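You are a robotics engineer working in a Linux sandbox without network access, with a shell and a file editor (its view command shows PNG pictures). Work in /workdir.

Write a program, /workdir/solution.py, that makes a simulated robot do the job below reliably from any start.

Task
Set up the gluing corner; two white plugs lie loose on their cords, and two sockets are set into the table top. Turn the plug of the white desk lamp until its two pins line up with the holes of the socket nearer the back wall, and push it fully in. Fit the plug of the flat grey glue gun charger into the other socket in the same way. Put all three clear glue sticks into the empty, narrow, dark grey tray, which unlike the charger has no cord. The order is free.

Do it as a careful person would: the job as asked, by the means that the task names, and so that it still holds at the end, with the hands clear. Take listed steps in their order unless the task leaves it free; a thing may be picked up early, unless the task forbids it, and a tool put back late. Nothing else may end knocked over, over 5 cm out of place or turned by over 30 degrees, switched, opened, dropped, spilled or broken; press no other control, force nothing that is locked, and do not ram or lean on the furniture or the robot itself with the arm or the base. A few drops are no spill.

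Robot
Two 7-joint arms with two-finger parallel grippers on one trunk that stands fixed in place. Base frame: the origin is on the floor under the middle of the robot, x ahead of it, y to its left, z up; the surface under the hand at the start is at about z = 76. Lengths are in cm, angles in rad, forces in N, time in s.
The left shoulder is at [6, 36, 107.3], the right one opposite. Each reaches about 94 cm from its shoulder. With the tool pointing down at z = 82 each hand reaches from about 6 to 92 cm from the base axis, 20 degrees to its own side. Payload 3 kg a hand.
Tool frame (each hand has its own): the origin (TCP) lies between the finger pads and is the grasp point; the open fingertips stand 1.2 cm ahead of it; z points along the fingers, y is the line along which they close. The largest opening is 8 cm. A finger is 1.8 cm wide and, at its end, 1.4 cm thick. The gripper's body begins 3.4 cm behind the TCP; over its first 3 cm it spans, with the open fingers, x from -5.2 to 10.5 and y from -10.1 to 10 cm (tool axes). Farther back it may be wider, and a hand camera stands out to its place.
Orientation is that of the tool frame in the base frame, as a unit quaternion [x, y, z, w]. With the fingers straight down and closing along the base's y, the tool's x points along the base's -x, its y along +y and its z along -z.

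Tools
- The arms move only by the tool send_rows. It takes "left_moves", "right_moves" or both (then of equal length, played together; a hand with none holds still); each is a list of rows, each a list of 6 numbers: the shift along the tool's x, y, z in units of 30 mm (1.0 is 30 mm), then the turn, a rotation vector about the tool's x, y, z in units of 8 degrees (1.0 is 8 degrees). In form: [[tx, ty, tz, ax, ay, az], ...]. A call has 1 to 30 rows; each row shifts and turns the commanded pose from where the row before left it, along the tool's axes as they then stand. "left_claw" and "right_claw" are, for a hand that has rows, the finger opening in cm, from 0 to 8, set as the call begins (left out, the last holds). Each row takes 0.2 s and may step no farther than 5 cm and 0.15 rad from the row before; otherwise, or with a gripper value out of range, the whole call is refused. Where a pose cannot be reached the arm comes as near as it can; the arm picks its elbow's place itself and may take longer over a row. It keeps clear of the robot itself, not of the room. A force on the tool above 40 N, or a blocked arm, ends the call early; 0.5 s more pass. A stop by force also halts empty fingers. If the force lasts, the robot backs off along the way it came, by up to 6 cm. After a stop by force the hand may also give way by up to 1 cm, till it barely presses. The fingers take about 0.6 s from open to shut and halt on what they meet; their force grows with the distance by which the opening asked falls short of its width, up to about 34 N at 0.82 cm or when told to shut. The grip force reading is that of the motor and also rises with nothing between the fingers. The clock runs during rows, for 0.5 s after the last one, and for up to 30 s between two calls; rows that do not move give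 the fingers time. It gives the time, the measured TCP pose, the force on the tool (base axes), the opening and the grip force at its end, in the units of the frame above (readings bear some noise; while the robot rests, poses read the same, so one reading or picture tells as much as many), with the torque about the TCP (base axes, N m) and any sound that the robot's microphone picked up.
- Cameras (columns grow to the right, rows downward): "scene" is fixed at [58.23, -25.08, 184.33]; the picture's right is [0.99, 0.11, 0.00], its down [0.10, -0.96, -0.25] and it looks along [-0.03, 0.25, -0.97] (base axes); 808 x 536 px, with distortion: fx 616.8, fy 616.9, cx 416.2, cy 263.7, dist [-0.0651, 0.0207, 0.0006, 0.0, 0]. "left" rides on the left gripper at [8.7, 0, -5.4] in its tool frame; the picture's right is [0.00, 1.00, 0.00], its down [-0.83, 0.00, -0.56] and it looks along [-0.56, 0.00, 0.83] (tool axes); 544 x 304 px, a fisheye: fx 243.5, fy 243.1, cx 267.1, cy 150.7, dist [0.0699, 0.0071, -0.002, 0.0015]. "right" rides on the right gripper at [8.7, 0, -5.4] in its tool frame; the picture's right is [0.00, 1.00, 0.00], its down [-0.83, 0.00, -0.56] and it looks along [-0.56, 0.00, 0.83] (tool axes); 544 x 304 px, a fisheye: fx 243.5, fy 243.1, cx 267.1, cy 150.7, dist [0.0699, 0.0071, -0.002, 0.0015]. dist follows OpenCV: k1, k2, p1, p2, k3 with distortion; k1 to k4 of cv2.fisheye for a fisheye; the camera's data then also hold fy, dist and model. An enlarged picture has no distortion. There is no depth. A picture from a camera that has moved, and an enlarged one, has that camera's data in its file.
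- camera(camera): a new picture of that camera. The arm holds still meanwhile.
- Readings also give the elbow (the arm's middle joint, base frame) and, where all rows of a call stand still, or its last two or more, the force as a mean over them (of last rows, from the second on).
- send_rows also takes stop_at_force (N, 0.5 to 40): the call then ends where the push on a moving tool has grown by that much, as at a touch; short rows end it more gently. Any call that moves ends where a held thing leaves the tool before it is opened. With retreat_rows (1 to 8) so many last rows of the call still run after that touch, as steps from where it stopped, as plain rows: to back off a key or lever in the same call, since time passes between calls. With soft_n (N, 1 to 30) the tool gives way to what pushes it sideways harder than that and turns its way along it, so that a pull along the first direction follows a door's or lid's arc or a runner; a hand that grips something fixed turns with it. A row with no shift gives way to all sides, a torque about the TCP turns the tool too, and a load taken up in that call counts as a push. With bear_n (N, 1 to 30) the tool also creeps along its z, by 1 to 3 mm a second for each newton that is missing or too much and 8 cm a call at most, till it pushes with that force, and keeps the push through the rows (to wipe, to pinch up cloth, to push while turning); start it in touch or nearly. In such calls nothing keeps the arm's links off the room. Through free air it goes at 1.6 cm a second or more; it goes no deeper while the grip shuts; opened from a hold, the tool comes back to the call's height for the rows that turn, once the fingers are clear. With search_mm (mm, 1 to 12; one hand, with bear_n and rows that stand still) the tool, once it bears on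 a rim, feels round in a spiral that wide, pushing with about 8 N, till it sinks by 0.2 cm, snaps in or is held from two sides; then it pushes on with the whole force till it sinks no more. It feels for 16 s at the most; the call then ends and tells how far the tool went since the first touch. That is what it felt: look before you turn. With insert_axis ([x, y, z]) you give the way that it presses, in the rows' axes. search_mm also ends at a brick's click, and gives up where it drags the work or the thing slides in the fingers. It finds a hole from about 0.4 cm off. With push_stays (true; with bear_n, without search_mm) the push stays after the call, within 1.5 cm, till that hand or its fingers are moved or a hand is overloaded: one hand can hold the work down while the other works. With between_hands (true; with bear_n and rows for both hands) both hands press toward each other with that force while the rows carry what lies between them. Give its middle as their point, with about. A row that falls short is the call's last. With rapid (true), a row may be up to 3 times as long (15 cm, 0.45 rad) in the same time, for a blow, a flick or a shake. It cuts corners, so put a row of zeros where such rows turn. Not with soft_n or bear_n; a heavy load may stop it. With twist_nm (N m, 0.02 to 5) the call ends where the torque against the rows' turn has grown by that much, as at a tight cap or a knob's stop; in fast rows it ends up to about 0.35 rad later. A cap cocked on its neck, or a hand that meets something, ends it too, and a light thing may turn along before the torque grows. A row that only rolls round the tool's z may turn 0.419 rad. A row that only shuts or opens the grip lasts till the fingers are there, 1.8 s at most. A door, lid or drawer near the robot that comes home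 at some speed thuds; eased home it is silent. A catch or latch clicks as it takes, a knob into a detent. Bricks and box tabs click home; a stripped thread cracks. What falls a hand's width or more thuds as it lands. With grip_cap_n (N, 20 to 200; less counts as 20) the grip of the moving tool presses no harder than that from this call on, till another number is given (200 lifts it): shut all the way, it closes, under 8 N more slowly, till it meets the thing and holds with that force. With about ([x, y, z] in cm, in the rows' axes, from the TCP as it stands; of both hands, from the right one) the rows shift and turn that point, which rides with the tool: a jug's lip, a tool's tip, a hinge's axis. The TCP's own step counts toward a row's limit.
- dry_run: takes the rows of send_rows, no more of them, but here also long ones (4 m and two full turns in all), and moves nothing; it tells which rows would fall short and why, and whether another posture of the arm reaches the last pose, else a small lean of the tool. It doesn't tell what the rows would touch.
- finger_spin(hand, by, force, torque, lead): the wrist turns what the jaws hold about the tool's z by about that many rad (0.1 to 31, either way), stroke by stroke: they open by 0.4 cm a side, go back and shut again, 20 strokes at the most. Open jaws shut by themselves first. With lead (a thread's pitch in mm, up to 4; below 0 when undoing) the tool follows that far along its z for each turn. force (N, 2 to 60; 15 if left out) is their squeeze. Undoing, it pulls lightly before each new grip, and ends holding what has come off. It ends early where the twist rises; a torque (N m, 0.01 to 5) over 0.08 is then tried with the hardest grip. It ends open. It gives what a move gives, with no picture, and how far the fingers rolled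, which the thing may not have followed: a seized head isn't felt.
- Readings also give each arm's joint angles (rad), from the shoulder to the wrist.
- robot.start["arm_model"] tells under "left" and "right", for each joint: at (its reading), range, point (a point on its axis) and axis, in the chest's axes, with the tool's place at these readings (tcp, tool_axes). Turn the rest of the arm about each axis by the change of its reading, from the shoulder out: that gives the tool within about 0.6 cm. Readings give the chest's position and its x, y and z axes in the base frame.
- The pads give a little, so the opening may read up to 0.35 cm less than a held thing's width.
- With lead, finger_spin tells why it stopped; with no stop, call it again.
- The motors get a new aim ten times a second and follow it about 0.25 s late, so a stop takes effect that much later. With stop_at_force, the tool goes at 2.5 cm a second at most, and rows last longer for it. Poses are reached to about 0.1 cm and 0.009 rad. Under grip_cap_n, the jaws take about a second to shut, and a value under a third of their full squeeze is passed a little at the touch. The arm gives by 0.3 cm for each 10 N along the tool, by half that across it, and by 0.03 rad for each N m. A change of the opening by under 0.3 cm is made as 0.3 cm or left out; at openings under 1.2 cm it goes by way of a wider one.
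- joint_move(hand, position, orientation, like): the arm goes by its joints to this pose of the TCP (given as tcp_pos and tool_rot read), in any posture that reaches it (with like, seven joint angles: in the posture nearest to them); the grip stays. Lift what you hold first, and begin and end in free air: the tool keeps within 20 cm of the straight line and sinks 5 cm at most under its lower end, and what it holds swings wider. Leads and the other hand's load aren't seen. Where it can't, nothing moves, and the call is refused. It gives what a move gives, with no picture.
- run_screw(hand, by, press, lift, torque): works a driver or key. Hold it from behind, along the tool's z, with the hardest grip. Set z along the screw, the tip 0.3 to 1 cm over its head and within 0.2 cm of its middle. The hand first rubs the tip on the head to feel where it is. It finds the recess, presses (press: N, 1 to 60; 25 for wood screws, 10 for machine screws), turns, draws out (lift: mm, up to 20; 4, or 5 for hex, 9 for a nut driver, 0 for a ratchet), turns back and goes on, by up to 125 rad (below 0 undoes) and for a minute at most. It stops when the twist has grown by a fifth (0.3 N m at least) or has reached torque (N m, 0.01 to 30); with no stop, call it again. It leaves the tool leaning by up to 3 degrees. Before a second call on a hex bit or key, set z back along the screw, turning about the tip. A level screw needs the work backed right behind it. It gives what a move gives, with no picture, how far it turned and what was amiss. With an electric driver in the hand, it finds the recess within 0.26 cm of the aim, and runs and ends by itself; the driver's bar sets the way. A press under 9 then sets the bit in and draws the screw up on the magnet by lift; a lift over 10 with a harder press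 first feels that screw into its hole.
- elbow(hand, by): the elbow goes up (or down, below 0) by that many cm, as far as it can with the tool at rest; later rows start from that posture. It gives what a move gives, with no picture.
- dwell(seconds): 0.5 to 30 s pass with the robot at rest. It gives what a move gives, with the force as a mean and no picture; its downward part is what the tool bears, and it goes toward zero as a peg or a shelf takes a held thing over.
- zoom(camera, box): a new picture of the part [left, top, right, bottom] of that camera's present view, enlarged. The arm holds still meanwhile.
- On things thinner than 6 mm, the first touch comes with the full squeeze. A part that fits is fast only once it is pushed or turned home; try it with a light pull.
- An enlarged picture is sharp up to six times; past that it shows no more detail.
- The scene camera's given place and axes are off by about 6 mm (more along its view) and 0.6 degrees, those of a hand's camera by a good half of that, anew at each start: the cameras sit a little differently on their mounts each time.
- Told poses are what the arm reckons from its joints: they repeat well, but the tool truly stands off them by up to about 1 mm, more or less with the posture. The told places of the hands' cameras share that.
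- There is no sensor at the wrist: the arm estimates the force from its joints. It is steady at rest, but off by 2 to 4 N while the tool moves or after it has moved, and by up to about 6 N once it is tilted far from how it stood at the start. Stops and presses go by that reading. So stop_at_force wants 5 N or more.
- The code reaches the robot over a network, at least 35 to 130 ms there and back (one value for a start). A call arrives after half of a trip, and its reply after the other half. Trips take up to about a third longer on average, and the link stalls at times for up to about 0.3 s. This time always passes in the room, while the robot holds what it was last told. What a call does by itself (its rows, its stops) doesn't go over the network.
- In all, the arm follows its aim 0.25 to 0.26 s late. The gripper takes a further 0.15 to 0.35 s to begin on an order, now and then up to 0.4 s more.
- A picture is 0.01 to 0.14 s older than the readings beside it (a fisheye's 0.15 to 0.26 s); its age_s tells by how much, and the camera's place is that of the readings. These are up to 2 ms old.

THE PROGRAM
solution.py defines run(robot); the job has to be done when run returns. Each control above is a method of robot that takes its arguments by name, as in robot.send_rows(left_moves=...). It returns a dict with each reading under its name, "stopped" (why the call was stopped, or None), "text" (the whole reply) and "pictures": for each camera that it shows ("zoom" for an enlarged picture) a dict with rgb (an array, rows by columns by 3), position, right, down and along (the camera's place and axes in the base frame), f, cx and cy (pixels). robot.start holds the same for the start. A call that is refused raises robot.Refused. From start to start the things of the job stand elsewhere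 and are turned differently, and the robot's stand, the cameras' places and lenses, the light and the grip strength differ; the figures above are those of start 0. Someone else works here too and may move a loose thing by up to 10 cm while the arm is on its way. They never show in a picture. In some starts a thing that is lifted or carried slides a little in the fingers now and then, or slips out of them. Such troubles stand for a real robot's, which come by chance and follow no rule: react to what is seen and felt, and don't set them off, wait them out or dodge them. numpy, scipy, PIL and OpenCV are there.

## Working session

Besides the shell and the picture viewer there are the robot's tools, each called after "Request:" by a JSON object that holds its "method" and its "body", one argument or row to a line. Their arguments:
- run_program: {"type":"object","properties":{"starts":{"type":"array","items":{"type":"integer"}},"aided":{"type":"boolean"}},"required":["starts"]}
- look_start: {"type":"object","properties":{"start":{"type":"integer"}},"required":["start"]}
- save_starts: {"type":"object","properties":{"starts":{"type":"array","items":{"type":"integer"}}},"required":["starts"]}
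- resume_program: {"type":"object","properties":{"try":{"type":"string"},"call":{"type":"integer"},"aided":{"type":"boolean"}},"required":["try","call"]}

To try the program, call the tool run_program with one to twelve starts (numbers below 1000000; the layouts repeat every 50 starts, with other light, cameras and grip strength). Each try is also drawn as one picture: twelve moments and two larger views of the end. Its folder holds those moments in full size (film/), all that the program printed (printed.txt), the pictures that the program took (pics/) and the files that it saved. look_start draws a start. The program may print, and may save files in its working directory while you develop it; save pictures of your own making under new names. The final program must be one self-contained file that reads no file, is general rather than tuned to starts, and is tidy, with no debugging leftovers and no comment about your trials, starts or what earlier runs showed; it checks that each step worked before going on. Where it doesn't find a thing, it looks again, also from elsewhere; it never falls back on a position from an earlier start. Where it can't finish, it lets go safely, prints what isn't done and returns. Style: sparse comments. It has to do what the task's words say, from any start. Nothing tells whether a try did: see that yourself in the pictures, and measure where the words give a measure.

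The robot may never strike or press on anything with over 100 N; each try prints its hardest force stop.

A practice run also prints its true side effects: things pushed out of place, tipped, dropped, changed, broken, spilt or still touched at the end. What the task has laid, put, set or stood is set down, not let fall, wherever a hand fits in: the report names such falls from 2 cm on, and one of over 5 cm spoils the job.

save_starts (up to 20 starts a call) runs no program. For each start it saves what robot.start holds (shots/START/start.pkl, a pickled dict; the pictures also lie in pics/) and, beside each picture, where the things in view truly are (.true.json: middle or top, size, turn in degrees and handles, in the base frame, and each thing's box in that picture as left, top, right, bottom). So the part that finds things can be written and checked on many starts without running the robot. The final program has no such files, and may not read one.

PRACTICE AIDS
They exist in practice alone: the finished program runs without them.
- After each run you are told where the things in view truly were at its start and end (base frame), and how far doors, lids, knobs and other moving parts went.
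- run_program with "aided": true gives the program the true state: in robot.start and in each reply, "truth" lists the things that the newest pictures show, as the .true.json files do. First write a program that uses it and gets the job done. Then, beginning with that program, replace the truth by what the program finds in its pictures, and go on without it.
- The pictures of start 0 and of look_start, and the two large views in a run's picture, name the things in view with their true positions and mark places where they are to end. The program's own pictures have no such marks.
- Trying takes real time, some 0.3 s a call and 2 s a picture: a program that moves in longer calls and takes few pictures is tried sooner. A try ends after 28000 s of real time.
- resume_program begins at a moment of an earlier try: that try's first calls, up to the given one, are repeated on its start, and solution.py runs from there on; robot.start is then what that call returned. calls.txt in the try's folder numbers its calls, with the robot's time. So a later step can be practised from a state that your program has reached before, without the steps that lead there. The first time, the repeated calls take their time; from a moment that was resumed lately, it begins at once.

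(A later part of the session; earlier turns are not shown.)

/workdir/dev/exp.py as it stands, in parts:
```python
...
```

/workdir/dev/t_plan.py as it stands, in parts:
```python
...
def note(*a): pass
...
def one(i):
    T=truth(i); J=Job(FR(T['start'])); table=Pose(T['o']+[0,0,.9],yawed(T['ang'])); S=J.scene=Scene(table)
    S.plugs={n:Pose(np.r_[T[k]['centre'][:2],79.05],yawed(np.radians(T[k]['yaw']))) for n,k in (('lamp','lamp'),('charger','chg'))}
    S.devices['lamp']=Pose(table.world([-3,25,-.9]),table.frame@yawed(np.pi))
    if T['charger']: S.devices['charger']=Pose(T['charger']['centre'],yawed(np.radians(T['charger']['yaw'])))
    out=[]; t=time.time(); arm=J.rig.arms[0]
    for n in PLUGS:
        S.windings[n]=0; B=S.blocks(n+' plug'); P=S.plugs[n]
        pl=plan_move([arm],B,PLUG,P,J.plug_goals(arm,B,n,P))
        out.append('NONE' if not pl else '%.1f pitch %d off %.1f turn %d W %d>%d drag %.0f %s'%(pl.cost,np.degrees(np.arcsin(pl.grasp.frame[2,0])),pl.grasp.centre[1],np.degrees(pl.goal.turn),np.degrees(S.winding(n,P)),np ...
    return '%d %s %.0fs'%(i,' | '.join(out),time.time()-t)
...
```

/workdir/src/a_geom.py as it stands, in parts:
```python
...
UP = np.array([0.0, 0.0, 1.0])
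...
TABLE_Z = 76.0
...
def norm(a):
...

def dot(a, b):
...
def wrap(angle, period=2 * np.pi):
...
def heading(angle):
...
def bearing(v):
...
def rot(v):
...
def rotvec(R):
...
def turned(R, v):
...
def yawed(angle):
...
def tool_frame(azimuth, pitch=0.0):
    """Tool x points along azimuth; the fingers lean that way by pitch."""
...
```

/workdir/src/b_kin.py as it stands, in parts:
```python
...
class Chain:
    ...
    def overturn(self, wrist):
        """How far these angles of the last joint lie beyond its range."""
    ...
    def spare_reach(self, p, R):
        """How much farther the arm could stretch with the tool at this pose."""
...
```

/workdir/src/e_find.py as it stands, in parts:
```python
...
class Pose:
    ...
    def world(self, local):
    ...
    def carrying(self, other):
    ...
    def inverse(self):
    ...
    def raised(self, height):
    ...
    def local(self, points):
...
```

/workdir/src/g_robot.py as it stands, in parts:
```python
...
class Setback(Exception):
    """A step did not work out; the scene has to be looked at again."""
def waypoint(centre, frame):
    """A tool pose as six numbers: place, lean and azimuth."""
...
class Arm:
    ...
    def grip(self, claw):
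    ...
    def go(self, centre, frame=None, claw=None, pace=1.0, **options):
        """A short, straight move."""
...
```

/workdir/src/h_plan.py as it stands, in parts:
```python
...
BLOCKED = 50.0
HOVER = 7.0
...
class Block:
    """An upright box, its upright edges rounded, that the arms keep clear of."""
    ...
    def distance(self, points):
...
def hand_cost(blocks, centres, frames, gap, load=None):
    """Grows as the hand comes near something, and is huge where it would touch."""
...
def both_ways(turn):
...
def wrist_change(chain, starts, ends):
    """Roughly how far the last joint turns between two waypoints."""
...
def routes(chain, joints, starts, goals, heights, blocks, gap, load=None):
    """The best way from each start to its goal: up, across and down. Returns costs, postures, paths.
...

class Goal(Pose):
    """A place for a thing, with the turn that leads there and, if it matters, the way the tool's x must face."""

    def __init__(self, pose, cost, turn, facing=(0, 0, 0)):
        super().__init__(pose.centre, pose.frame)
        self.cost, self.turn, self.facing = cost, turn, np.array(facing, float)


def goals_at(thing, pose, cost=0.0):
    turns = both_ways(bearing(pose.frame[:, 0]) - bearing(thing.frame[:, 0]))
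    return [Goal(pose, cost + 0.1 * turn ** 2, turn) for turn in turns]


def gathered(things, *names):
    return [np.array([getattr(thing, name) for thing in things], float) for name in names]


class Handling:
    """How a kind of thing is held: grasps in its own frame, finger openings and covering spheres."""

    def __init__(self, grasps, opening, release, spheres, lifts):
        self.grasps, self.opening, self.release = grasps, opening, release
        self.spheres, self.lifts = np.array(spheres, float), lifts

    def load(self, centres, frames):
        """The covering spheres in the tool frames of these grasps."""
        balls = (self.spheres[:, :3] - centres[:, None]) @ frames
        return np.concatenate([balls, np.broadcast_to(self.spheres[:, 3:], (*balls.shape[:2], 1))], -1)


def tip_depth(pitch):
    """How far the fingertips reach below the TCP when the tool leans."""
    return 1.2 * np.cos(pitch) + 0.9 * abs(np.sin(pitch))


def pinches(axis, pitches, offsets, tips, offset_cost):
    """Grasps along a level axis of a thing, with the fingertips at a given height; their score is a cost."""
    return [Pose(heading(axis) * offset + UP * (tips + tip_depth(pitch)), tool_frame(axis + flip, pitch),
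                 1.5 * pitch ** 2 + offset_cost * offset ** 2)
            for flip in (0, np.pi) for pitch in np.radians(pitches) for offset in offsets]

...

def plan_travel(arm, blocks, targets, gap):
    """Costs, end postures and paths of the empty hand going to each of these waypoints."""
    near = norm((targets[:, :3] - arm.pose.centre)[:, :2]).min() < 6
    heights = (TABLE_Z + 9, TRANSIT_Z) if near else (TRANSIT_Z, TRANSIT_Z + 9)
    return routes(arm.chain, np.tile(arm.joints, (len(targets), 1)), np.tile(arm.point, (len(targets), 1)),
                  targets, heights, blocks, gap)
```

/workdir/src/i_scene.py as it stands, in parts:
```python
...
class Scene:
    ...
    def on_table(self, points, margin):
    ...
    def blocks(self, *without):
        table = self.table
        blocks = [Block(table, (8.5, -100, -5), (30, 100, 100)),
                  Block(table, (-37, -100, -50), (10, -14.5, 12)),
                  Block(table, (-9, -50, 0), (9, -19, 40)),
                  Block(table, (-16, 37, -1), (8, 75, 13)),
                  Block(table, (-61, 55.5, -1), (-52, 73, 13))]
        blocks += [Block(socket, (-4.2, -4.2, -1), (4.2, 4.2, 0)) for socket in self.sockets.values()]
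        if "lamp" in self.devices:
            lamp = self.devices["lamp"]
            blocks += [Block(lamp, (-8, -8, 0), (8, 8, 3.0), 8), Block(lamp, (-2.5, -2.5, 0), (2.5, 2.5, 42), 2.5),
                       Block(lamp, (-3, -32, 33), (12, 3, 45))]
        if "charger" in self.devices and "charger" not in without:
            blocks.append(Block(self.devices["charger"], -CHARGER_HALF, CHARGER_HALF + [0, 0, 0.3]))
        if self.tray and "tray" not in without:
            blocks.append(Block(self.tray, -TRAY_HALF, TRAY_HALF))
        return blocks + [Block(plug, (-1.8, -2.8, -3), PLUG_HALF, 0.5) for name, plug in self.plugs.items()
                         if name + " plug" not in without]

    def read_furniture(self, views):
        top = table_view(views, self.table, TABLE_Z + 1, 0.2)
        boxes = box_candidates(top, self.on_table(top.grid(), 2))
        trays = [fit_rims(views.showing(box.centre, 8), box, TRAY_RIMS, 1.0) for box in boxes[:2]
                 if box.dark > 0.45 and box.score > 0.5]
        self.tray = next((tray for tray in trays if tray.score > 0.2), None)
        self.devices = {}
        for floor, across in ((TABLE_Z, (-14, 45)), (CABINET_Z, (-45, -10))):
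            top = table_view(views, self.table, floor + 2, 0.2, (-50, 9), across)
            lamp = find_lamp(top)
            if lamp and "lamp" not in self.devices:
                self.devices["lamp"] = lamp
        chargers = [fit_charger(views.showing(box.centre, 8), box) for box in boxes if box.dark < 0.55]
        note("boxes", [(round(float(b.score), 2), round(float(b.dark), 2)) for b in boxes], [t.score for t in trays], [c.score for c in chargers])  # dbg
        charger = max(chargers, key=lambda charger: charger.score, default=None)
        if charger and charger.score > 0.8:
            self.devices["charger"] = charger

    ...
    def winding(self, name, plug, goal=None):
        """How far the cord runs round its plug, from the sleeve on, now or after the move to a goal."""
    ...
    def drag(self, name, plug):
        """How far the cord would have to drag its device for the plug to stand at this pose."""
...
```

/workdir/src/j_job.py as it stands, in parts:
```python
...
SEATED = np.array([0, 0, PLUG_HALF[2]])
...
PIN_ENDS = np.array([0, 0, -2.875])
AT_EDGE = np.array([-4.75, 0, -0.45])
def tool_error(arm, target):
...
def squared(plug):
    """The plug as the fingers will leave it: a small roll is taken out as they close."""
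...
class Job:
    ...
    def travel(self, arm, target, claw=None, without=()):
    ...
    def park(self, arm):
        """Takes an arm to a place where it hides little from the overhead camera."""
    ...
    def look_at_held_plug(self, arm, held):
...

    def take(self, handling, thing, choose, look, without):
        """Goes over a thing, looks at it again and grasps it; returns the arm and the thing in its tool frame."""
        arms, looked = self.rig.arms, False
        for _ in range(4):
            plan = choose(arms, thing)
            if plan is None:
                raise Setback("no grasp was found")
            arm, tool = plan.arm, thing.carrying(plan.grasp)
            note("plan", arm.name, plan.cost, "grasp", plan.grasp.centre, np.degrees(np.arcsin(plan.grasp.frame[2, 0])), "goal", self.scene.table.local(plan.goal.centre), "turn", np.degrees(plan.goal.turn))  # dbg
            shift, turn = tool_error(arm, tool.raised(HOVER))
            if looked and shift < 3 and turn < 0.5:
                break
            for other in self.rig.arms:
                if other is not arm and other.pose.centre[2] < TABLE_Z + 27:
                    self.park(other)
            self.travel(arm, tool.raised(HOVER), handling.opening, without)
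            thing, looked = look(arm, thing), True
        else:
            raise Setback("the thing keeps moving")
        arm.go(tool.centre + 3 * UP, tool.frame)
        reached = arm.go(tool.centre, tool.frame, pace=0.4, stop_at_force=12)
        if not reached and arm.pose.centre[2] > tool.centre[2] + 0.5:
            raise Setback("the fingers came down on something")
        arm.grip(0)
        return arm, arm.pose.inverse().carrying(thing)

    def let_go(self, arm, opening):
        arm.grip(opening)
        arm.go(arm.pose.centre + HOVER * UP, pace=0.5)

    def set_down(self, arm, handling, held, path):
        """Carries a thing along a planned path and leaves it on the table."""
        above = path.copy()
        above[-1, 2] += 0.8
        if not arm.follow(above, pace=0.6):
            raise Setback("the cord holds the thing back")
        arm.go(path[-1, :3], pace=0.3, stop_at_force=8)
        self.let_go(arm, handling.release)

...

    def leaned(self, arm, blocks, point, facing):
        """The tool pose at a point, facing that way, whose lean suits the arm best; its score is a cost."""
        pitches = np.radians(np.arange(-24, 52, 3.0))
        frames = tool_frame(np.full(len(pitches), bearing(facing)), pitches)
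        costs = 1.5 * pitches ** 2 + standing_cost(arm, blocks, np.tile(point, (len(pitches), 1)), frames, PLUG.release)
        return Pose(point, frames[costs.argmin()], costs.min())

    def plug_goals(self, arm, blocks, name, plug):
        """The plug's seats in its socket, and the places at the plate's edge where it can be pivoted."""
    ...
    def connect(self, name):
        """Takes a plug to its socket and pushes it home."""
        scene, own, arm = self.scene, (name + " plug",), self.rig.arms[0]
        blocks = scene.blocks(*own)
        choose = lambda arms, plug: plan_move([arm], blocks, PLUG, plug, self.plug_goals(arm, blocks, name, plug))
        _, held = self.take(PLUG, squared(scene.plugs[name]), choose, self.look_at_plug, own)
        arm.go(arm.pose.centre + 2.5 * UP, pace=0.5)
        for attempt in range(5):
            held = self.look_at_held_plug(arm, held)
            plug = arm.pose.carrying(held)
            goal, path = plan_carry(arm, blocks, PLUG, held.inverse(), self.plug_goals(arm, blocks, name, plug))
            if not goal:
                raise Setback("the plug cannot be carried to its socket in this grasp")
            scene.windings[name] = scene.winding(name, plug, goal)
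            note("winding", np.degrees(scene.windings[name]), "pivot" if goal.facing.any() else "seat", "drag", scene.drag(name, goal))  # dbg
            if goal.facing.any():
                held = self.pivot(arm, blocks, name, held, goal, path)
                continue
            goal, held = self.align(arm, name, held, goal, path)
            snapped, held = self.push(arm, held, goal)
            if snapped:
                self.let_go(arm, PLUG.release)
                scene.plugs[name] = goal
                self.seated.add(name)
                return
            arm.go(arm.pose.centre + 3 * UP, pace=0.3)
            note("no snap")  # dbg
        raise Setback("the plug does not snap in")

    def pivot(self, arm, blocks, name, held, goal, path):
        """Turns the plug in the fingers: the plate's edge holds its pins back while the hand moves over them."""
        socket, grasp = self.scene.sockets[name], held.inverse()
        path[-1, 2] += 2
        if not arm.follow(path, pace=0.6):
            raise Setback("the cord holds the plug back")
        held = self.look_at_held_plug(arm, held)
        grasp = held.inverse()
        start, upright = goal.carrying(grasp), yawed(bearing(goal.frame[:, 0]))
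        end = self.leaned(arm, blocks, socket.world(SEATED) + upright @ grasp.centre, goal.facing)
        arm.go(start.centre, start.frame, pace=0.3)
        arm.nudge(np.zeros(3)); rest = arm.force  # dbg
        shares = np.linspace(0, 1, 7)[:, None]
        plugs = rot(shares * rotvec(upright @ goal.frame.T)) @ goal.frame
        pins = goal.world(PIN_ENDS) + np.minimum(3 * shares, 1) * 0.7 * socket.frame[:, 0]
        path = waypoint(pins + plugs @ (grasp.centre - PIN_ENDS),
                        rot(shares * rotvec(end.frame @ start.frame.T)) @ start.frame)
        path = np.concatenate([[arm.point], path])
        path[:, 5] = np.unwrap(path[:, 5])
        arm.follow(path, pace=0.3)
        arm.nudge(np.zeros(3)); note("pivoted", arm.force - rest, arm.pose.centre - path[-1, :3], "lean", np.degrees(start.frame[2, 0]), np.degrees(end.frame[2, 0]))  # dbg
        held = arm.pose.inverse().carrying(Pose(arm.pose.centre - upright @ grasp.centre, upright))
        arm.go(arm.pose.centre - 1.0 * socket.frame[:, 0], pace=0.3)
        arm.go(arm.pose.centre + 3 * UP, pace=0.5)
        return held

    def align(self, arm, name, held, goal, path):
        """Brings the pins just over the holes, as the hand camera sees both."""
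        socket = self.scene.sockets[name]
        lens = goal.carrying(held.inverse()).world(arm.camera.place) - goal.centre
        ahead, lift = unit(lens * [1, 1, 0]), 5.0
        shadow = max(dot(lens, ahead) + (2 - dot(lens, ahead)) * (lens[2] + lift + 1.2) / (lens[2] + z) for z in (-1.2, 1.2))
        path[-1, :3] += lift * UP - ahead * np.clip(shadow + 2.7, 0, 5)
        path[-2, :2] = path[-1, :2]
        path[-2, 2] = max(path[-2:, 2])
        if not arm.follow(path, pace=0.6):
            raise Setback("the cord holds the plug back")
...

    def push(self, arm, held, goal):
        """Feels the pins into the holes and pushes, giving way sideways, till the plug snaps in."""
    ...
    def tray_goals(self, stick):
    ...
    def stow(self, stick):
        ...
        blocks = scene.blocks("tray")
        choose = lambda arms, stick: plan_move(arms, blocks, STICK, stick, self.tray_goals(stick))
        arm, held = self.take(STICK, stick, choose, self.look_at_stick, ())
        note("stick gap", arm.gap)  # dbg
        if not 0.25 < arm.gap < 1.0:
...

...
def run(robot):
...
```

```bash
cd /workdir
python3 - <<'EOF'
p='src/h_plan.py'; s=open(p).read()
a=s.index('class Goal(Pose):'); b=s.index('def plan_travel(')
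s=s[:a]+'''class Goal(Pose):
    """A place for a thing and the turn that leads there.

    A goal where a plug is only pivoted also has the seat that comes next, and the way the tool's x must face."""

    def __init__(self, pose, cost, turn, seat=None, facing=(0, 0, 0)):
        super().__init__(pose.centre, pose.frame)
        self.cost, self.turn, self.seat, self.facing = cost, turn, seat, np.array(facing, float)


def goals_at(thing, pose, cost=0.0):
    turns = both_ways(bearing(pose.frame[:, 0]) - bearing(thing.frame[:, 0]))
    return [Goal(pose, cost + 0.1 * turn ** 2, turn) for turn in turns]


def gathered(things, *names):
    return [np.array([getattr(thing, name) for thing in things], float) for name in names]


class Handling:
    """How a kind of thing is held: grasps in its own frame, finger openings and covering spheres."""

    def __init__(self, grasps, opening, release, spheres, lifts):
        self.grasps, self.opening, self.release = grasps, opening, release
        self.spheres, self.lifts = np.array(spheres, float), lifts

    def load(self, centres, frames):
        """The covering spheres in the tool frames of these grasps."""
        balls = (self.spheres[:, :3] - centres[:, None]) @ frames
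        return np.concatenate([balls, np.broadcast_to(self.spheres[:, 3:], (*balls.shape[:2], 1))], -1)


def tip_depth(pitch):
    """How far the fingertips reach below the TCP when the tool leans."""
    return 1.2 * np.cos(pitch) + 0.9 * abs(np.sin(pitch))


def pinches(axes, pitches, offsets, offset_cost, height):
    """Grasps along level axes of a thing, the TCP's height given by the lean; their score is a cost."""
    return [Pose(heading(axis) * offset + UP * height(pitch), tool_frame(axis + flip, pitch),
                 1.5 * pitch ** 2 + offset_cost * offset ** 2)
            for axis in np.radians(axes) for flip in (0, np.pi) for pitch in np.radians(pitches) for offset in offsets]


PLUG_SPHERES = [(0, 0, 0, 2.3), (0, 0, -2.2, 0.9), (0, -2.8, 0.15, 0.5)]
PLUG = Handling(pinches([90], (-30, -20, -10, 0, 10, 18, 25, 32, 39, 45, 51), (-1.8, -1.2, -0.6, 0, 0.6, 1.2, 1.8),
                        1.0, lambda pitch: 0.8), 5.8, 4.8, PLUG_SPHERES, (82.5, 85.5))
PLUG_CORNERS = Handling(pinches([32, 45, 57, 90, 123, 135, 148], (0, 20, 32, 42, 52), (-1.0, 0, 1.0),
                                1.0, lambda pitch: 0.5), 7.0, 7.0, PLUG_SPHERES, (80.5, 83.5))
STICK = Handling(pinches([0], (-15, 0, 15, 30, 42), (-3.5, -2, 0, 2, 3.5), 0.15, lambda pitch: tip_depth(pitch) - 0.22),
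                 2.6, 1.4, [(x, 0, 0, 0.4) for x in (-4.7, -2.3, 2.3, 4.7)], (84.0, 92.0))
CHARGER = Handling(pinches([0], (-15, 0, 15, 30, 42), (-3.5, -2, 0, 2, 3.5), 0.1, lambda pitch: tip_depth(pitch) - 0.5),
                   8.0, 7.8, [(x, y, 0, 1.0) for x in (-5, 0, 5) for y in (-2.4, 2.4)], (80.5, 83.5))
LEANS = np.radians(np.arange(-24, 55, 3.0))


def stretch_cost(spare):
    cost = 2 * np.maximum(1 - spare / 4, 0) ** 2 + 6 * np.maximum(1 - spare / 0.9, 0) ** 2
    return np.where(spare > -0.2, cost, np.inf)


def standing_cost(arm, blocks, centres, frames, gap):
    costs = stretch_cost(arm.chain.spare_reach(centres, frames))
    costs[frames[:, 2, 2] > -0.5] = np.inf
    near = costs < BLOCKED
    if near.any():
        costs[near] += hand_cost(blocks, centres[near], frames[near], gap)
    return costs


def lean_costs(arm, blocks, points, facing):
    """The tool's frames for all leans, facing one way, and the cost of each at each of some close points."""
    frames = tool_frame(np.full(len(LEANS), bearing(facing)), LEANS)
    room = hand_cost(blocks, np.tile(points.mean(0), (len(LEANS), 1)), frames, PLUG.release)
    return frames, 1.5 * LEANS ** 2 + room + stretch_cost(arm.chain.spare_reach(points[:, None], frames))


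def placings(arm, blocks, handling, grasps, starts, goals):
    """For each grasp, held at its start, and each goal: the cost of being there and the tool's waypoint."""
    centres, frames, costs, turns, facings = gathered(goals, "centre", "frame", "cost", "turn", "facing")
    grasp_centres, grasp_frames = gathered(grasps, "centre", "frame")
    centres, frames = centres + turned(frames, grasp_centres[:, None]), frames @ grasp_frames[:, None]
    places = waypoint(centres, frames)
    places[..., 5] = starts[:, 5:] + turns + wrap(places[..., 5] - starts[:, 5:] - turns)
    wrist = arm.joints[6] + wrist_change(arm.chain, arm.point, starts)
    middle = (arm.chain.low[6] + arm.chain.high[6]) / 2
    wrist = (middle + wrap(wrist - middle))[:, None] + wrist_change(arm.chain, starts[:, None], places)
    costs = np.where((dot(frames[..., 0], facings) >= 0) & (arm.chain.overturn(wrist) < 0.7), costs, np.inf)
    for k, goal in enumerate(goals):
        if goal.seat:
            costs[:, k] += lean_costs(arm, blocks, goal.seat.world(grasp_centres), goal.facing)[1].min(1)
    open_ = costs < BLOCKED
    costs[open_] += standing_cost(arm, blocks, centres[open_], frames[open_], handling.release)
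    return costs, places


def pairings(arm, blocks, handling, thing, goals, skew=0.0):
    """The grasps that can be taken, with their waypoints, and their costs and waypoints at each goal."""
    centres, frames, costs = gathered(handling.grasps, "centre", "frame", "score")
    centres, frames = thing.world(centres), yawed(skew) @ thing.frame @ frames
    costs += standing_cost(arm, blocks, centres, frames, handling.opening)
    open_ = np.flatnonzero(costs < BLOCKED)
    if not len(open_):
        return [], np.zeros((0, 6)), np.zeros((0, len(goals))), None
    grasps, picks = [handling.grasps[k] for k in open_], waypoint(centres[open_], frames[open_])
    there, places = placings(arm, blocks, handling, grasps, picks, goals)
    return grasps, picks, costs[open_, None] + there, places


Plan = collections.namedtuple("Plan", "cost arm handling grasp skew goal")


def plan_move(arms, blocks, handling, thing, goals, skews=(0.0,), limit=BLOCKED):
    """The best plan for moving a thing, or None. Fingers that close at a skew turn the thing square."""
    best = Plan(limit, None, None, None, None, None)
    for skew, arm in itertools.product(skews, arms):
        grasps, picks, costs, places = pairings(arm, blocks, handling, thing, goals, skew)
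        costs = costs + 20 * skew ** 2 + (skew != 0)
        order = np.argsort(costs, axis=None)
        for first in range(0, min(240, len(order)), 40):
            g, k = np.unravel_index(order[first:first + 40], costs.shape)
            hopeful = costs[g, k] + 0.5 < best.cost
            if not hopeful.any():
                break
            g, k = g[hopeful], k[hopeful]
            used, which = np.unique(g, return_inverse=True)
            coming, joints, _ = plan_travel(arm, blocks, picks[used], handling.opening)
            total = costs[g, k] + coming[which]
            open_ = total < best.cost
            if not open_.any():
                continue
            g, k = g[open_], k[open_]
            load = handling.load(*gathered([grasps[i] for i in g], "centre", "frame"))
            total = total[open_] + routes(arm.chain, joints[which[open_]], picks[g], places[g, k], handling.lifts,
                                          blocks, handling.release, load)[0]
            i = total.argmin()
            if total[i] < best.cost:
                best = Plan(total[i], arm, handling, grasps[g[i]], skew, goals[k[i]])
    return best if best.arm else None


def plan_carry(arm, blocks, handling, grasp, goals):
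    """The best goal for a thing that is held, and the path of the tool there."""
    (costs,), (ends,) = placings(arm, blocks, handling, [grasp], arm.point[None], goals)
    k = np.argsort(costs)[:32]
    k = k[costs[k] < BLOCKED]
    if not len(k):
        return None, None
    load = np.repeat(handling.load(grasp.centre[None], grasp.frame[None]), len(k), 0)
    ways, _, paths = routes(arm.chain, np.tile(arm.joints, (len(k), 1)), np.tile(arm.point, (len(k), 1)),
                            ends[k], handling.lifts, blocks, handling.release, load)
    best = (costs[k] + ways).argmin()
    note("carry cost", costs[k[best]], ways[best], "turn", np.degrees(paths[best, -1, 5] - paths[best, 0, 5]))  # dbg
    return (goals[k[best]], paths[best]) if costs[k[best]] + ways[best] < BLOCKED else (None, None)


'''+s[b:]
open(p,'w').write(s)

p='src/j_job.py'; s=open(p).read()
a=s.index('    def take('); b=s.index('    def let_go(')
s=s[:a]+'''    def take(self, thing, choose, look, without):
        """Goes over a thing, looks at it again and grasps it; returns the plan and the thing in the tool frame."""
        looked = False
        for _ in range(4):
            plan = choose(thing)
            if plan is None:
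                raise Setback("no grasp was found")
            arm, tool = plan.arm, thing.carrying(plan.grasp)
            tool.frame = yawed(plan.skew) @ tool.frame
            note("plan", arm.name, plan.cost, "grasp", plan.grasp.centre, np.degrees(np.arcsin(plan.grasp.frame[2, 0])), "skew", np.degrees(plan.skew), "goal", self.scene.table.local(plan.goal.centre), "turn", np.degrees(plan.goal.turn))  # dbg
            shift, turn = tool_error(arm, tool.raised(HOVER))
            if looked and shift < 3 and turn < 0.5:
                break
            for other in self.rig.arms:
                if other is not arm and other.pose.centre[2] < TABLE_Z + 27:
                    self.park(other)
            self.travel(arm, tool.raised(HOVER), plan.handling.opening, without)
            thing, looked = look(arm, thing), True
        else:
            raise Setback("the thing keeps moving")
        arm.go(tool.centre + 3 * UP, tool.frame, plan.handling.opening)
        reached = arm.go(tool.centre, tool.frame, pace=0.4, stop_at_force=12)
        if not reached and arm.pose.centre[2] > tool.centre[2] + 0.5:
            raise Setback("the fingers came down on something")
        arm.grip(0)
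        return plan, arm.pose.inverse().carrying(tool.carrying(plan.grasp.inverse()))

'''+s[b:]
a=s.index('    def leaned('); b=s.index('    def pivot(')
s=s[:a]+'''    def plug_goals(self, name, plug):
        """The plug's seats in its socket, and the places at the plate's edge where it can be pivoted."""
        scene, goals = self.scene, []
        socket = scene.sockets[name]
        outward, across, _ = socket.frame.T
        for quarter in (np.pi / 2, -np.pi / 2):
            seated = Pose(socket.world(SEATED), socket.frame @ yawed(quarter))
            for seat in goals_at(plug, seated, 0.4 * scene.drag(name, seated)):
                seat.cost += 2.5 * max(abs(scene.winding(name, plug, seat)) - 1.9, 0) ** 2
                goals.append(seat)
                for facing, pitch in itertools.product((outward, -outward), (0.25, 0.52)):
                    frame = rot(-across * pitch) @ seated.frame
                    edge = Pose(socket.world(AT_EDGE) - frame @ PIN_ENDS, frame)
                    goals.append(Goal(edge, seat.cost + 2.5, seat.turn, seat, facing))
        return goals

    def handier_goals(self, arm, blocks, name, plug):
        """Places near a plug where it can be grasped squarely, even if its cord draws it part of the way back."""
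        shifts = [np.zeros(3)] + [far * heading(way) for far in (3, 6, 9) for way in np.arange(8) * np.pi / 4]
        moves = sorted(itertools.product(shifts, np.radians(np.arange(-90, 91, 30))),
                       key=lambda move: norm(move[0]) + 4 * abs(move[1]))
        goals = []
        for shift, turn in moves:
            poses = [Pose(plug.centre + share * shift, yawed(share * turn) @ plug.frame) for share in (0.55, 1)]
            if self.scene.drag(name, poses[1]) > 1 or not self.scene.vacant(blocks, poses[1].centre, 3.0):
                continue
            costs = []
            for pose in poses:
                if sum(costs) < BLOCKED:
                    costs.append(pairings(arm, blocks, PLUG, pose, self.plug_goals(name, pose))[2].min(initial=np.inf))
            if sum(costs) < BLOCKED:
                goals.append(Goal(poses[1], np.mean(costs) + 0.3 * norm(shift) + abs(turn) + 8, turn))
                if len(goals) == 24:
                    break
        return goals

    def plan_plug(self, blocks, name, plug):
        arms = self.rig.arms[:1]
        plan = plan_move(arms, blocks, PLUG, plug, self.plug_goals(name, plug), np.radians([0, -11, 11, -22, 22]))
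        if plan and plan.cost < 22:
            return plan
        goals = self.handier_goals(arms[0], blocks, name, plug)
        return goals and plan_move(arms, blocks, PLUG_CORNERS, plug, goals, limit=plan.cost if plan else BLOCKED) or plan

    def connect(self, name):
        """Takes a plug to its socket and pushes it home."""
        scene, own = self.scene, (name + " plug",)
        blocks = scene.blocks(*own)
        plan, held = self.take(squared(scene.plugs[name]), lambda plug: self.plan_plug(blocks, name, plug),
                               self.look_at_plug, own)
        arm = plan.arm
        if plan.handling is PLUG_CORNERS:
            goal, path = plan_carry(arm, blocks, PLUG_CORNERS, held.inverse(), [plan.goal])
            if not goal:
                raise Setback("the plug cannot be brought nearer")
            self.set_down(arm, PLUG_CORNERS, path)
            return
        arm.go(arm.pose.centre + 2.5 * UP, pace=0.5)
        for attempt in range(5):
            held = self.look_at_held_plug(arm, held)
            plug = arm.pose.carrying(held)
            goal, path = plan_carry(arm, blocks, PLUG, held.inverse(), self.plug_goals(name, plug))
            if not goal:
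                raise Setback("the plug cannot be carried to its socket in this grasp")
            scene.windings[name] = scene.winding(name, plug, goal)
            note("winding", np.degrees(scene.windings[name]), "pivot" if goal.seat else "seat", "drag", scene.drag(name, goal))  # dbg
            if goal.seat:
                held = self.pivot(arm, blocks, name, held, goal, path)
                continue
            goal, held = self.align(arm, name, held, goal, path)
            snapped, held = self.push(arm, held, goal)
            if snapped:
                self.let_go(arm, PLUG.release)
                scene.plugs[name] = goal
                self.seated.add(name)
                return
            arm.go(arm.pose.centre + 3 * UP, pace=0.3)
            note("no snap")  # dbg
        raise Setback("the plug does not snap in")

'''+s[b:]
s=s.replace('''        socket, grasp = self.scene.sockets[name], held.inverse()
        path[-1, 2] += 2
''','''        socket = self.scene.sockets[name]
        path[-1, 2] += 2
''')
s=s.replace('''        held = self.look_at_held_plug(arm, held)
        grasp = held.inverse()
        start, upright = goal.carrying(grasp), yawed(bearing(goal.frame[:, 0]))
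        end = self.leaned(arm, blocks, socket.world(SEATED) + upright @ grasp.centre, goal.facing)
''','''        grasp = self.look_at_held_plug(arm, held).inverse()
        start, upright = goal.carrying(grasp), goal.seat.frame
        frames, costs = lean_costs(arm, blocks, goal.seat.world([grasp.centre]), goal.facing)
        end = frames[costs.argmin()]
''').replace("rotvec(end.frame @ start.frame.T)","rotvec(end @ start.frame.T)").replace("np.degrees(start.frame[2, 0]), np.degrees(end.frame[2, 0])","np.degrees(np.arcsin([start.frame[2, 0], end[2, 0]]))")
s=s.replace("def set_down(self, arm, handling, held, path):","def set_down(self, arm, handling, path):").replace("pace=0.3, stop_at_force=8)","pace=0.3, stop_at_force=10)")
s=s.replace('''        choose = lambda arms, stick: plan_move(arms, blocks, STICK, stick, self.tray_goals(stick))
        arm, held = self.take(STICK, stick, choose, self.look_at_stick, ())
''','''        choose = lambda stick: plan_move(self.rig.arms, blocks, STICK, stick, self.tray_goals(stick))
        plan, held = self.take(stick, choose, self.look_at_stick, ())
        arm = plan.arm
''')
open(p,'w').write(s)

p='src/i_scene.py'; s=open(p).read()
s=s.replace('''    def read_furniture(''','''    def vacant(self, blocks, point, radius):
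        point = np.r_[point[:2], TABLE_Z + 0.5]
        return self.on_table(point, -radius) and min(block.distance(point) for block in blocks) > radius

    def read_furniture(''')
s=s.replace("Block(lamp, (-2.5, -2.5, 0), (2.5, 2.5, 42), 2.5)","Block(lamp, (-1.6, -1.6, 0), (1.6, 1.6, 42), 1.6)")
open(p,'w').write(s)

p='dev/t_plan.py'; s=open(p).read()
s=s.replace("pl=plan_move([arm],B,PLUG,P,J.plug_goals(arm,B,n,P))","pl=J.plan_plug(B,n,P)").replace("'PIVOT' if pl.goal.facing.any() else ''","('PIVOT' if pl.goal.seat else '')+(' FETCH %s'%table.local(pl.goal.centre)[:2].round() if pl.handling is PLUG_CORNERS else '')+(' skew %d'%np.degrees(pl.skew) if pl.skew else '')").replace('Pool(4)','Pool(2)')
open(p,'w').write(s)
EOF
OMP_NUM_THREADS=1 python3 dev/t_plan.py | cut -c1-150
```

```text
0 5.9 pitch -10 off -0.6 turn 70 W -120>-98 drag 0 PIVOT | 0.9 pitch 10 off 0.0 turn 106 W 24>-42 drag 0  2s
1 NONE | 2.7 pitch 18 off 0.0 turn 238 W 89>-36 drag 0  3s
2 16.0 pitch 42 off -0.7 turn 59 W -5>-100 drag 0  FETCH [-6.  7.] | 1.5 pitch 10 off 0.0 turn -11 W 0>0 drag 0  2s
3 0.9 pitch -10 off -0.6 turn -8 W -10>101 drag 0  | NONE 7s
4 7.6 pitch 39 off 1.2 turn 55 W 126>101 drag 0  | 0.7 pitch -10 off 0.0 turn 20 W 23>-43 drag 0  1s
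5 5.2 pitch 45 off -1.2 turn 13 W -95>-78 drag 0  | 0.6 pitch 0 off 0.0 turn -76 W 0>0 drag 0  1s
6 1.7 pitch -29 off 0.0 turn -91 W -20>101 drag 0  | 0.4 pitch 0 off 0.0 turn 25 W 0>0 drag 0  1s
7 2.3 pitch -29 off 0.0 turn -109 W -35>101 drag 0  | 13.7 pitch 42 off 0.0 turn -59 W 0>0 drag 0  FETCH [-22.  19.] 3s
8 8.4 pitch 39 off -1.2 turn 6 W -50>-78 drag 0  skew 22 | 1.2 pitch 32 off 0.0 turn -82 W 0>0 drag 0  1s
9 12.4 pitch 45 off 1.2 turn -72 W 51>101 drag 0  skew -22 | 2.4 pitch 0 off 0.0 turn 17 W 159>1 drag 5  1s
10 9.3 pitch 18 off 1.2 turn 58 W 32>83 drag 0 PIVOT | 5.3 pitch 0 off 0.0 turn 101 W -16>-44 drag 11  1s
11 16.6 pitch 45 off 1.8 turn -64 W 67>101 drag 0  skew -11 | 1.3 pitch -29 off 0.0 turn -14 W -81>19 drag 0  1s
12 5.6 pitch 45 off -1.2 turn -36 W -143>-78 drag 0  | 5.4 pitch 18 off 0.0 turn 109 W 161>172 drag 3  2s
13 1.9 pitch 39 off 0.0 turn -29 W -15>101 drag 0  | 2.3 pitch 10 off 0.0 turn 225 W 90>-42 drag 0  2s
14 5.5 pitch -10 off 0.6 turn 115 W 115>81 drag 0 PIVOT | 0.9 pitch 0 off 0.0 turn 111 W 8>-43 drag 0  2s
15 1.7 pitch 32 off 0.0 turn 69 W 73>101 drag 0  | 0.4 pitch 0 off 0.0 turn -5 W -16>-42 drag 0  2s
16 1.4 pitch 32 off 0.0 turn -8 W -176>-78 drag 0  | 3.2 pitch 0 off 0.0 turn 94 W 143>132 drag 5  2s
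17 1.5 pitch 32 off 0.0 turn -11 W -8>101 drag 0  | 0.4 pitch 0 off 0.0 turn -18 W -136>-26 drag 0  2s
18 1.2 pitch -19 off 0.0 turn 5 W 8>101 drag 0  | 0.9 pitch -19 off 0.0 turn 74 W 70>-74 drag 0  2s
19 0.6 pitch -10 off 0.0 turn -60 W -179>-78 drag 0  | 0.9 pitch 0 off 0.0 turn -49 W -42>-36 drag 1  2s
20 7.3 pitch 45 off -0.6 turn 66 W -40>-78 drag 0  skew 22 | 0.6 pitch 0 off 0.0 turn 61 W 0>0 drag 0  1s
21 4.5 pitch -10 off 0.0 turn 80 W -100>-98 drag 0 PIVOT | 0.7 pitch 10 off 0.0 turn 82 W 41>-57 drag 0  1s
22 1.4 pitch -29 off 0.0 turn -58 W -2>101 drag 0  | 1.9 pitch 10 off 0.0 turn 202 W 55>-43 drag 0  2s
23 1.4 pitch -19 off 0.0 turn -107 W -59>101 drag 0  | 2.0 pitch 10 off 0.0 turn 209 W 37>-42 drag 0  2s
24 4.2 pitch -10 off 0.0 turn 131 W 119>81 drag 0 PIVOT | 2.1 pitch 10 off 0.0 turn 218 W 156>-42 drag 0  1s
25 4.0 pitch 45 off 0.0 turn 34 W -69>-78 drag 0  skew 11 | 0.4 pitch 0 off 0.0 turn 11 W 45>-42 drag 0  2s
26 1.6 pitch 32 off 0.0 turn -4 W -116>-78 drag 0  | 0.6 pitch 0 off 0.0 turn 77 W 0>0 drag 0  2s
27 2.2 pitch 39 off 0.0 turn -22 W 7>101 drag 0  | 2.6 pitch 32 off 0.6 turn 35 W -72>-76 drag 3  2s
28 12.4 pitch 51 off -1.2 turn 252 W 44>-78 drag 0  skew -11 | 4.5 pitch 0 off 0.0 turn 16 W 104>-9 drag 10  1s
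29 11.8 pitch 45 off -1.8 turn 284 W 159>-78 drag 0  skew -11 | 0.4 pitch -10 off 0.0 turn -11 W -31>-43 drag 0  1s
30 5.7 pitch 45 off -0.6 turn 291 W 151>-78 drag 0  | 1.1 pitch 18 off 0.0 turn 116 W 14>-42 drag 0  2s
31 7.2 pitch 45 off 0.6 turn 32 W -9>101 drag 0  skew 22 | 1.1 pitch 0 off 0.0 turn 125 W -13>-43 drag 0  1s
32 NONE | 1.3 pitch 32 off 0.0 turn 32 W 179>71 drag 0  1s
33 4.8 pitch 39 off 0.0 turn 292 W 83>-78 drag 0  | 0.5 pitch 0 off 0.0 turn -46 W -166>-14 drag 0  2s
34 4.9 pitch -29 off 1.2 turn -113 W -81>101 drag 0  | 1.3 pitch 0 off 0.6 turn 122 W 6>-43 drag 0  2s
35 8.0 pitch -29 off -0.6 turn -78 W -133>-78 drag 0  skew -22 | 8.4 pitch 18 off 0.0 turn 145 W 149>183 drag 7  2s
36 1.1 pitch -29 off 0.0 turn 5 W -117>-78 drag 0  | 0.6 pitch 10 off 0.0 turn 27 W 39>-42 drag 0  2s
37 0.8 pitch -19 off 0.0 turn -22 W -127>-78 drag 0  | 3.9 pitch -19 off 0.0 turn 32 W 42>-35 drag 0  skew 11 2s
38 8.6 pitch 39 off 0.6 turn 14 W -1>101 drag 0  skew 22 | 0.8 pitch -19 off 0.0 turn -45 W 0>0 drag 0  1s
39 1.6 pitch 39 off 0.0 turn 30 W -78>-78 drag 0  | 0.7 pitch -19 off 0.0 turn -9 W 0>0 drag 0  1s
40 4.2 pitch 45 off -1.2 turn 39 W -99>-78 drag 0  | 2.0 pitch 0 off 0.0 turn 53 W -56>-38 drag 3  1s
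41 0.4 pitch -10 off 0.0 turn -3 W -111>-78 drag 0  | 1.6 pitch 10 off 0.0 turn 87 W -67>0 drag 1  1s
42 2.9 pitch 45 off 0.6 turn 9 W -6>101 drag 0  | 0.6 pitch 0 off 0.0 turn -50 W -67>-38 drag 0  2s
43 7.4 pitch -10 off 1.2 turn 84 W 99>81 drag 0 PIVOT | 3.8 pitch 18 off 0.0 turn 68 W 166>68 drag 0  skew 11 2s
44 14.6 pitch 41 off 0.0 turn -59 W 8>31 drag 0  FETCH [-6.  8.] | 4.8 pitch 0 off 0.0 turn 78 W 6>-42 drag 10  3s
45 19.4 pitch 39 off -1.8 turn -248 W -102>81 drag 0 PIVOT skew -22 | 0.5 pitch 0 off 0.0 turn 19 W 162>99 drag 0  1s
46 8.5 pitch -10 off -1.2 turn 104 W -27>-98 drag 0 PIVOT | 0.5 pitch 0 off 0.0 turn 32 W -62>-32 drag 0  2s
47 3.9 pitch 32 off 0.0 turn 279 W 158>-78 drag 0  | 1.0 pitch 0 off 0.0 turn -125 W -135>-43 drag 0  2s
48 14.4 pitch 51 off -0.6 turn 4 W 73>101 drag 0  skew -22 | 0.5 pitch 0 off 0.0 turn 42 W 0>0 drag 0  1s
49 20.8 pitch -19 off 1.8 turn 176 W 157>81 drag 0 PIVOT skew 11 | 0.8 pitch 0 off 0.0 turn 98 W 70>-43 drag 0  2s
```

```bash
cd /workdir && ls . src dev && wc -l src/*.py
```

```text
.:
dev
pics
runs
shots
solution.py
src
start0

dev:
a.png
build.py
core0.py
crop.py
data.py
dbg.py
e1.py
e2.py
e3.py
e4.py
e5.py
e6.py
e7.py
exp.py
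kin0.py
lib.py
m0.png
m12.png
m16.png
m4.png
m8.png
mm.py
mont.py
sets.py
t0.png
t1.png
t_cord.py
t_pad.py
t_plan.py
t_plug.py
t_scene.py
t_sock.py
t_stick.py
t_why.py
t_why2.py
t_why3.py
t_wind.py

src:
a_geom.py
b_kin.py
c_cam.py
d_fit.py
e_find.py
f_cord.py
g_robot.py
h_plan.py
i_scene.py
j_job.py
   86 src/a_geom.py
   89 src/b_kin.py
  118 src/c_cam.py
  154 src/d_fit.py
  358 src/e_find.py
   64 src/f_cord.py
  192 src/g_robot.py
  267 src/h_plan.py
  175 src/i_scene.py
  406 src/j_job.py
 1909 total
```

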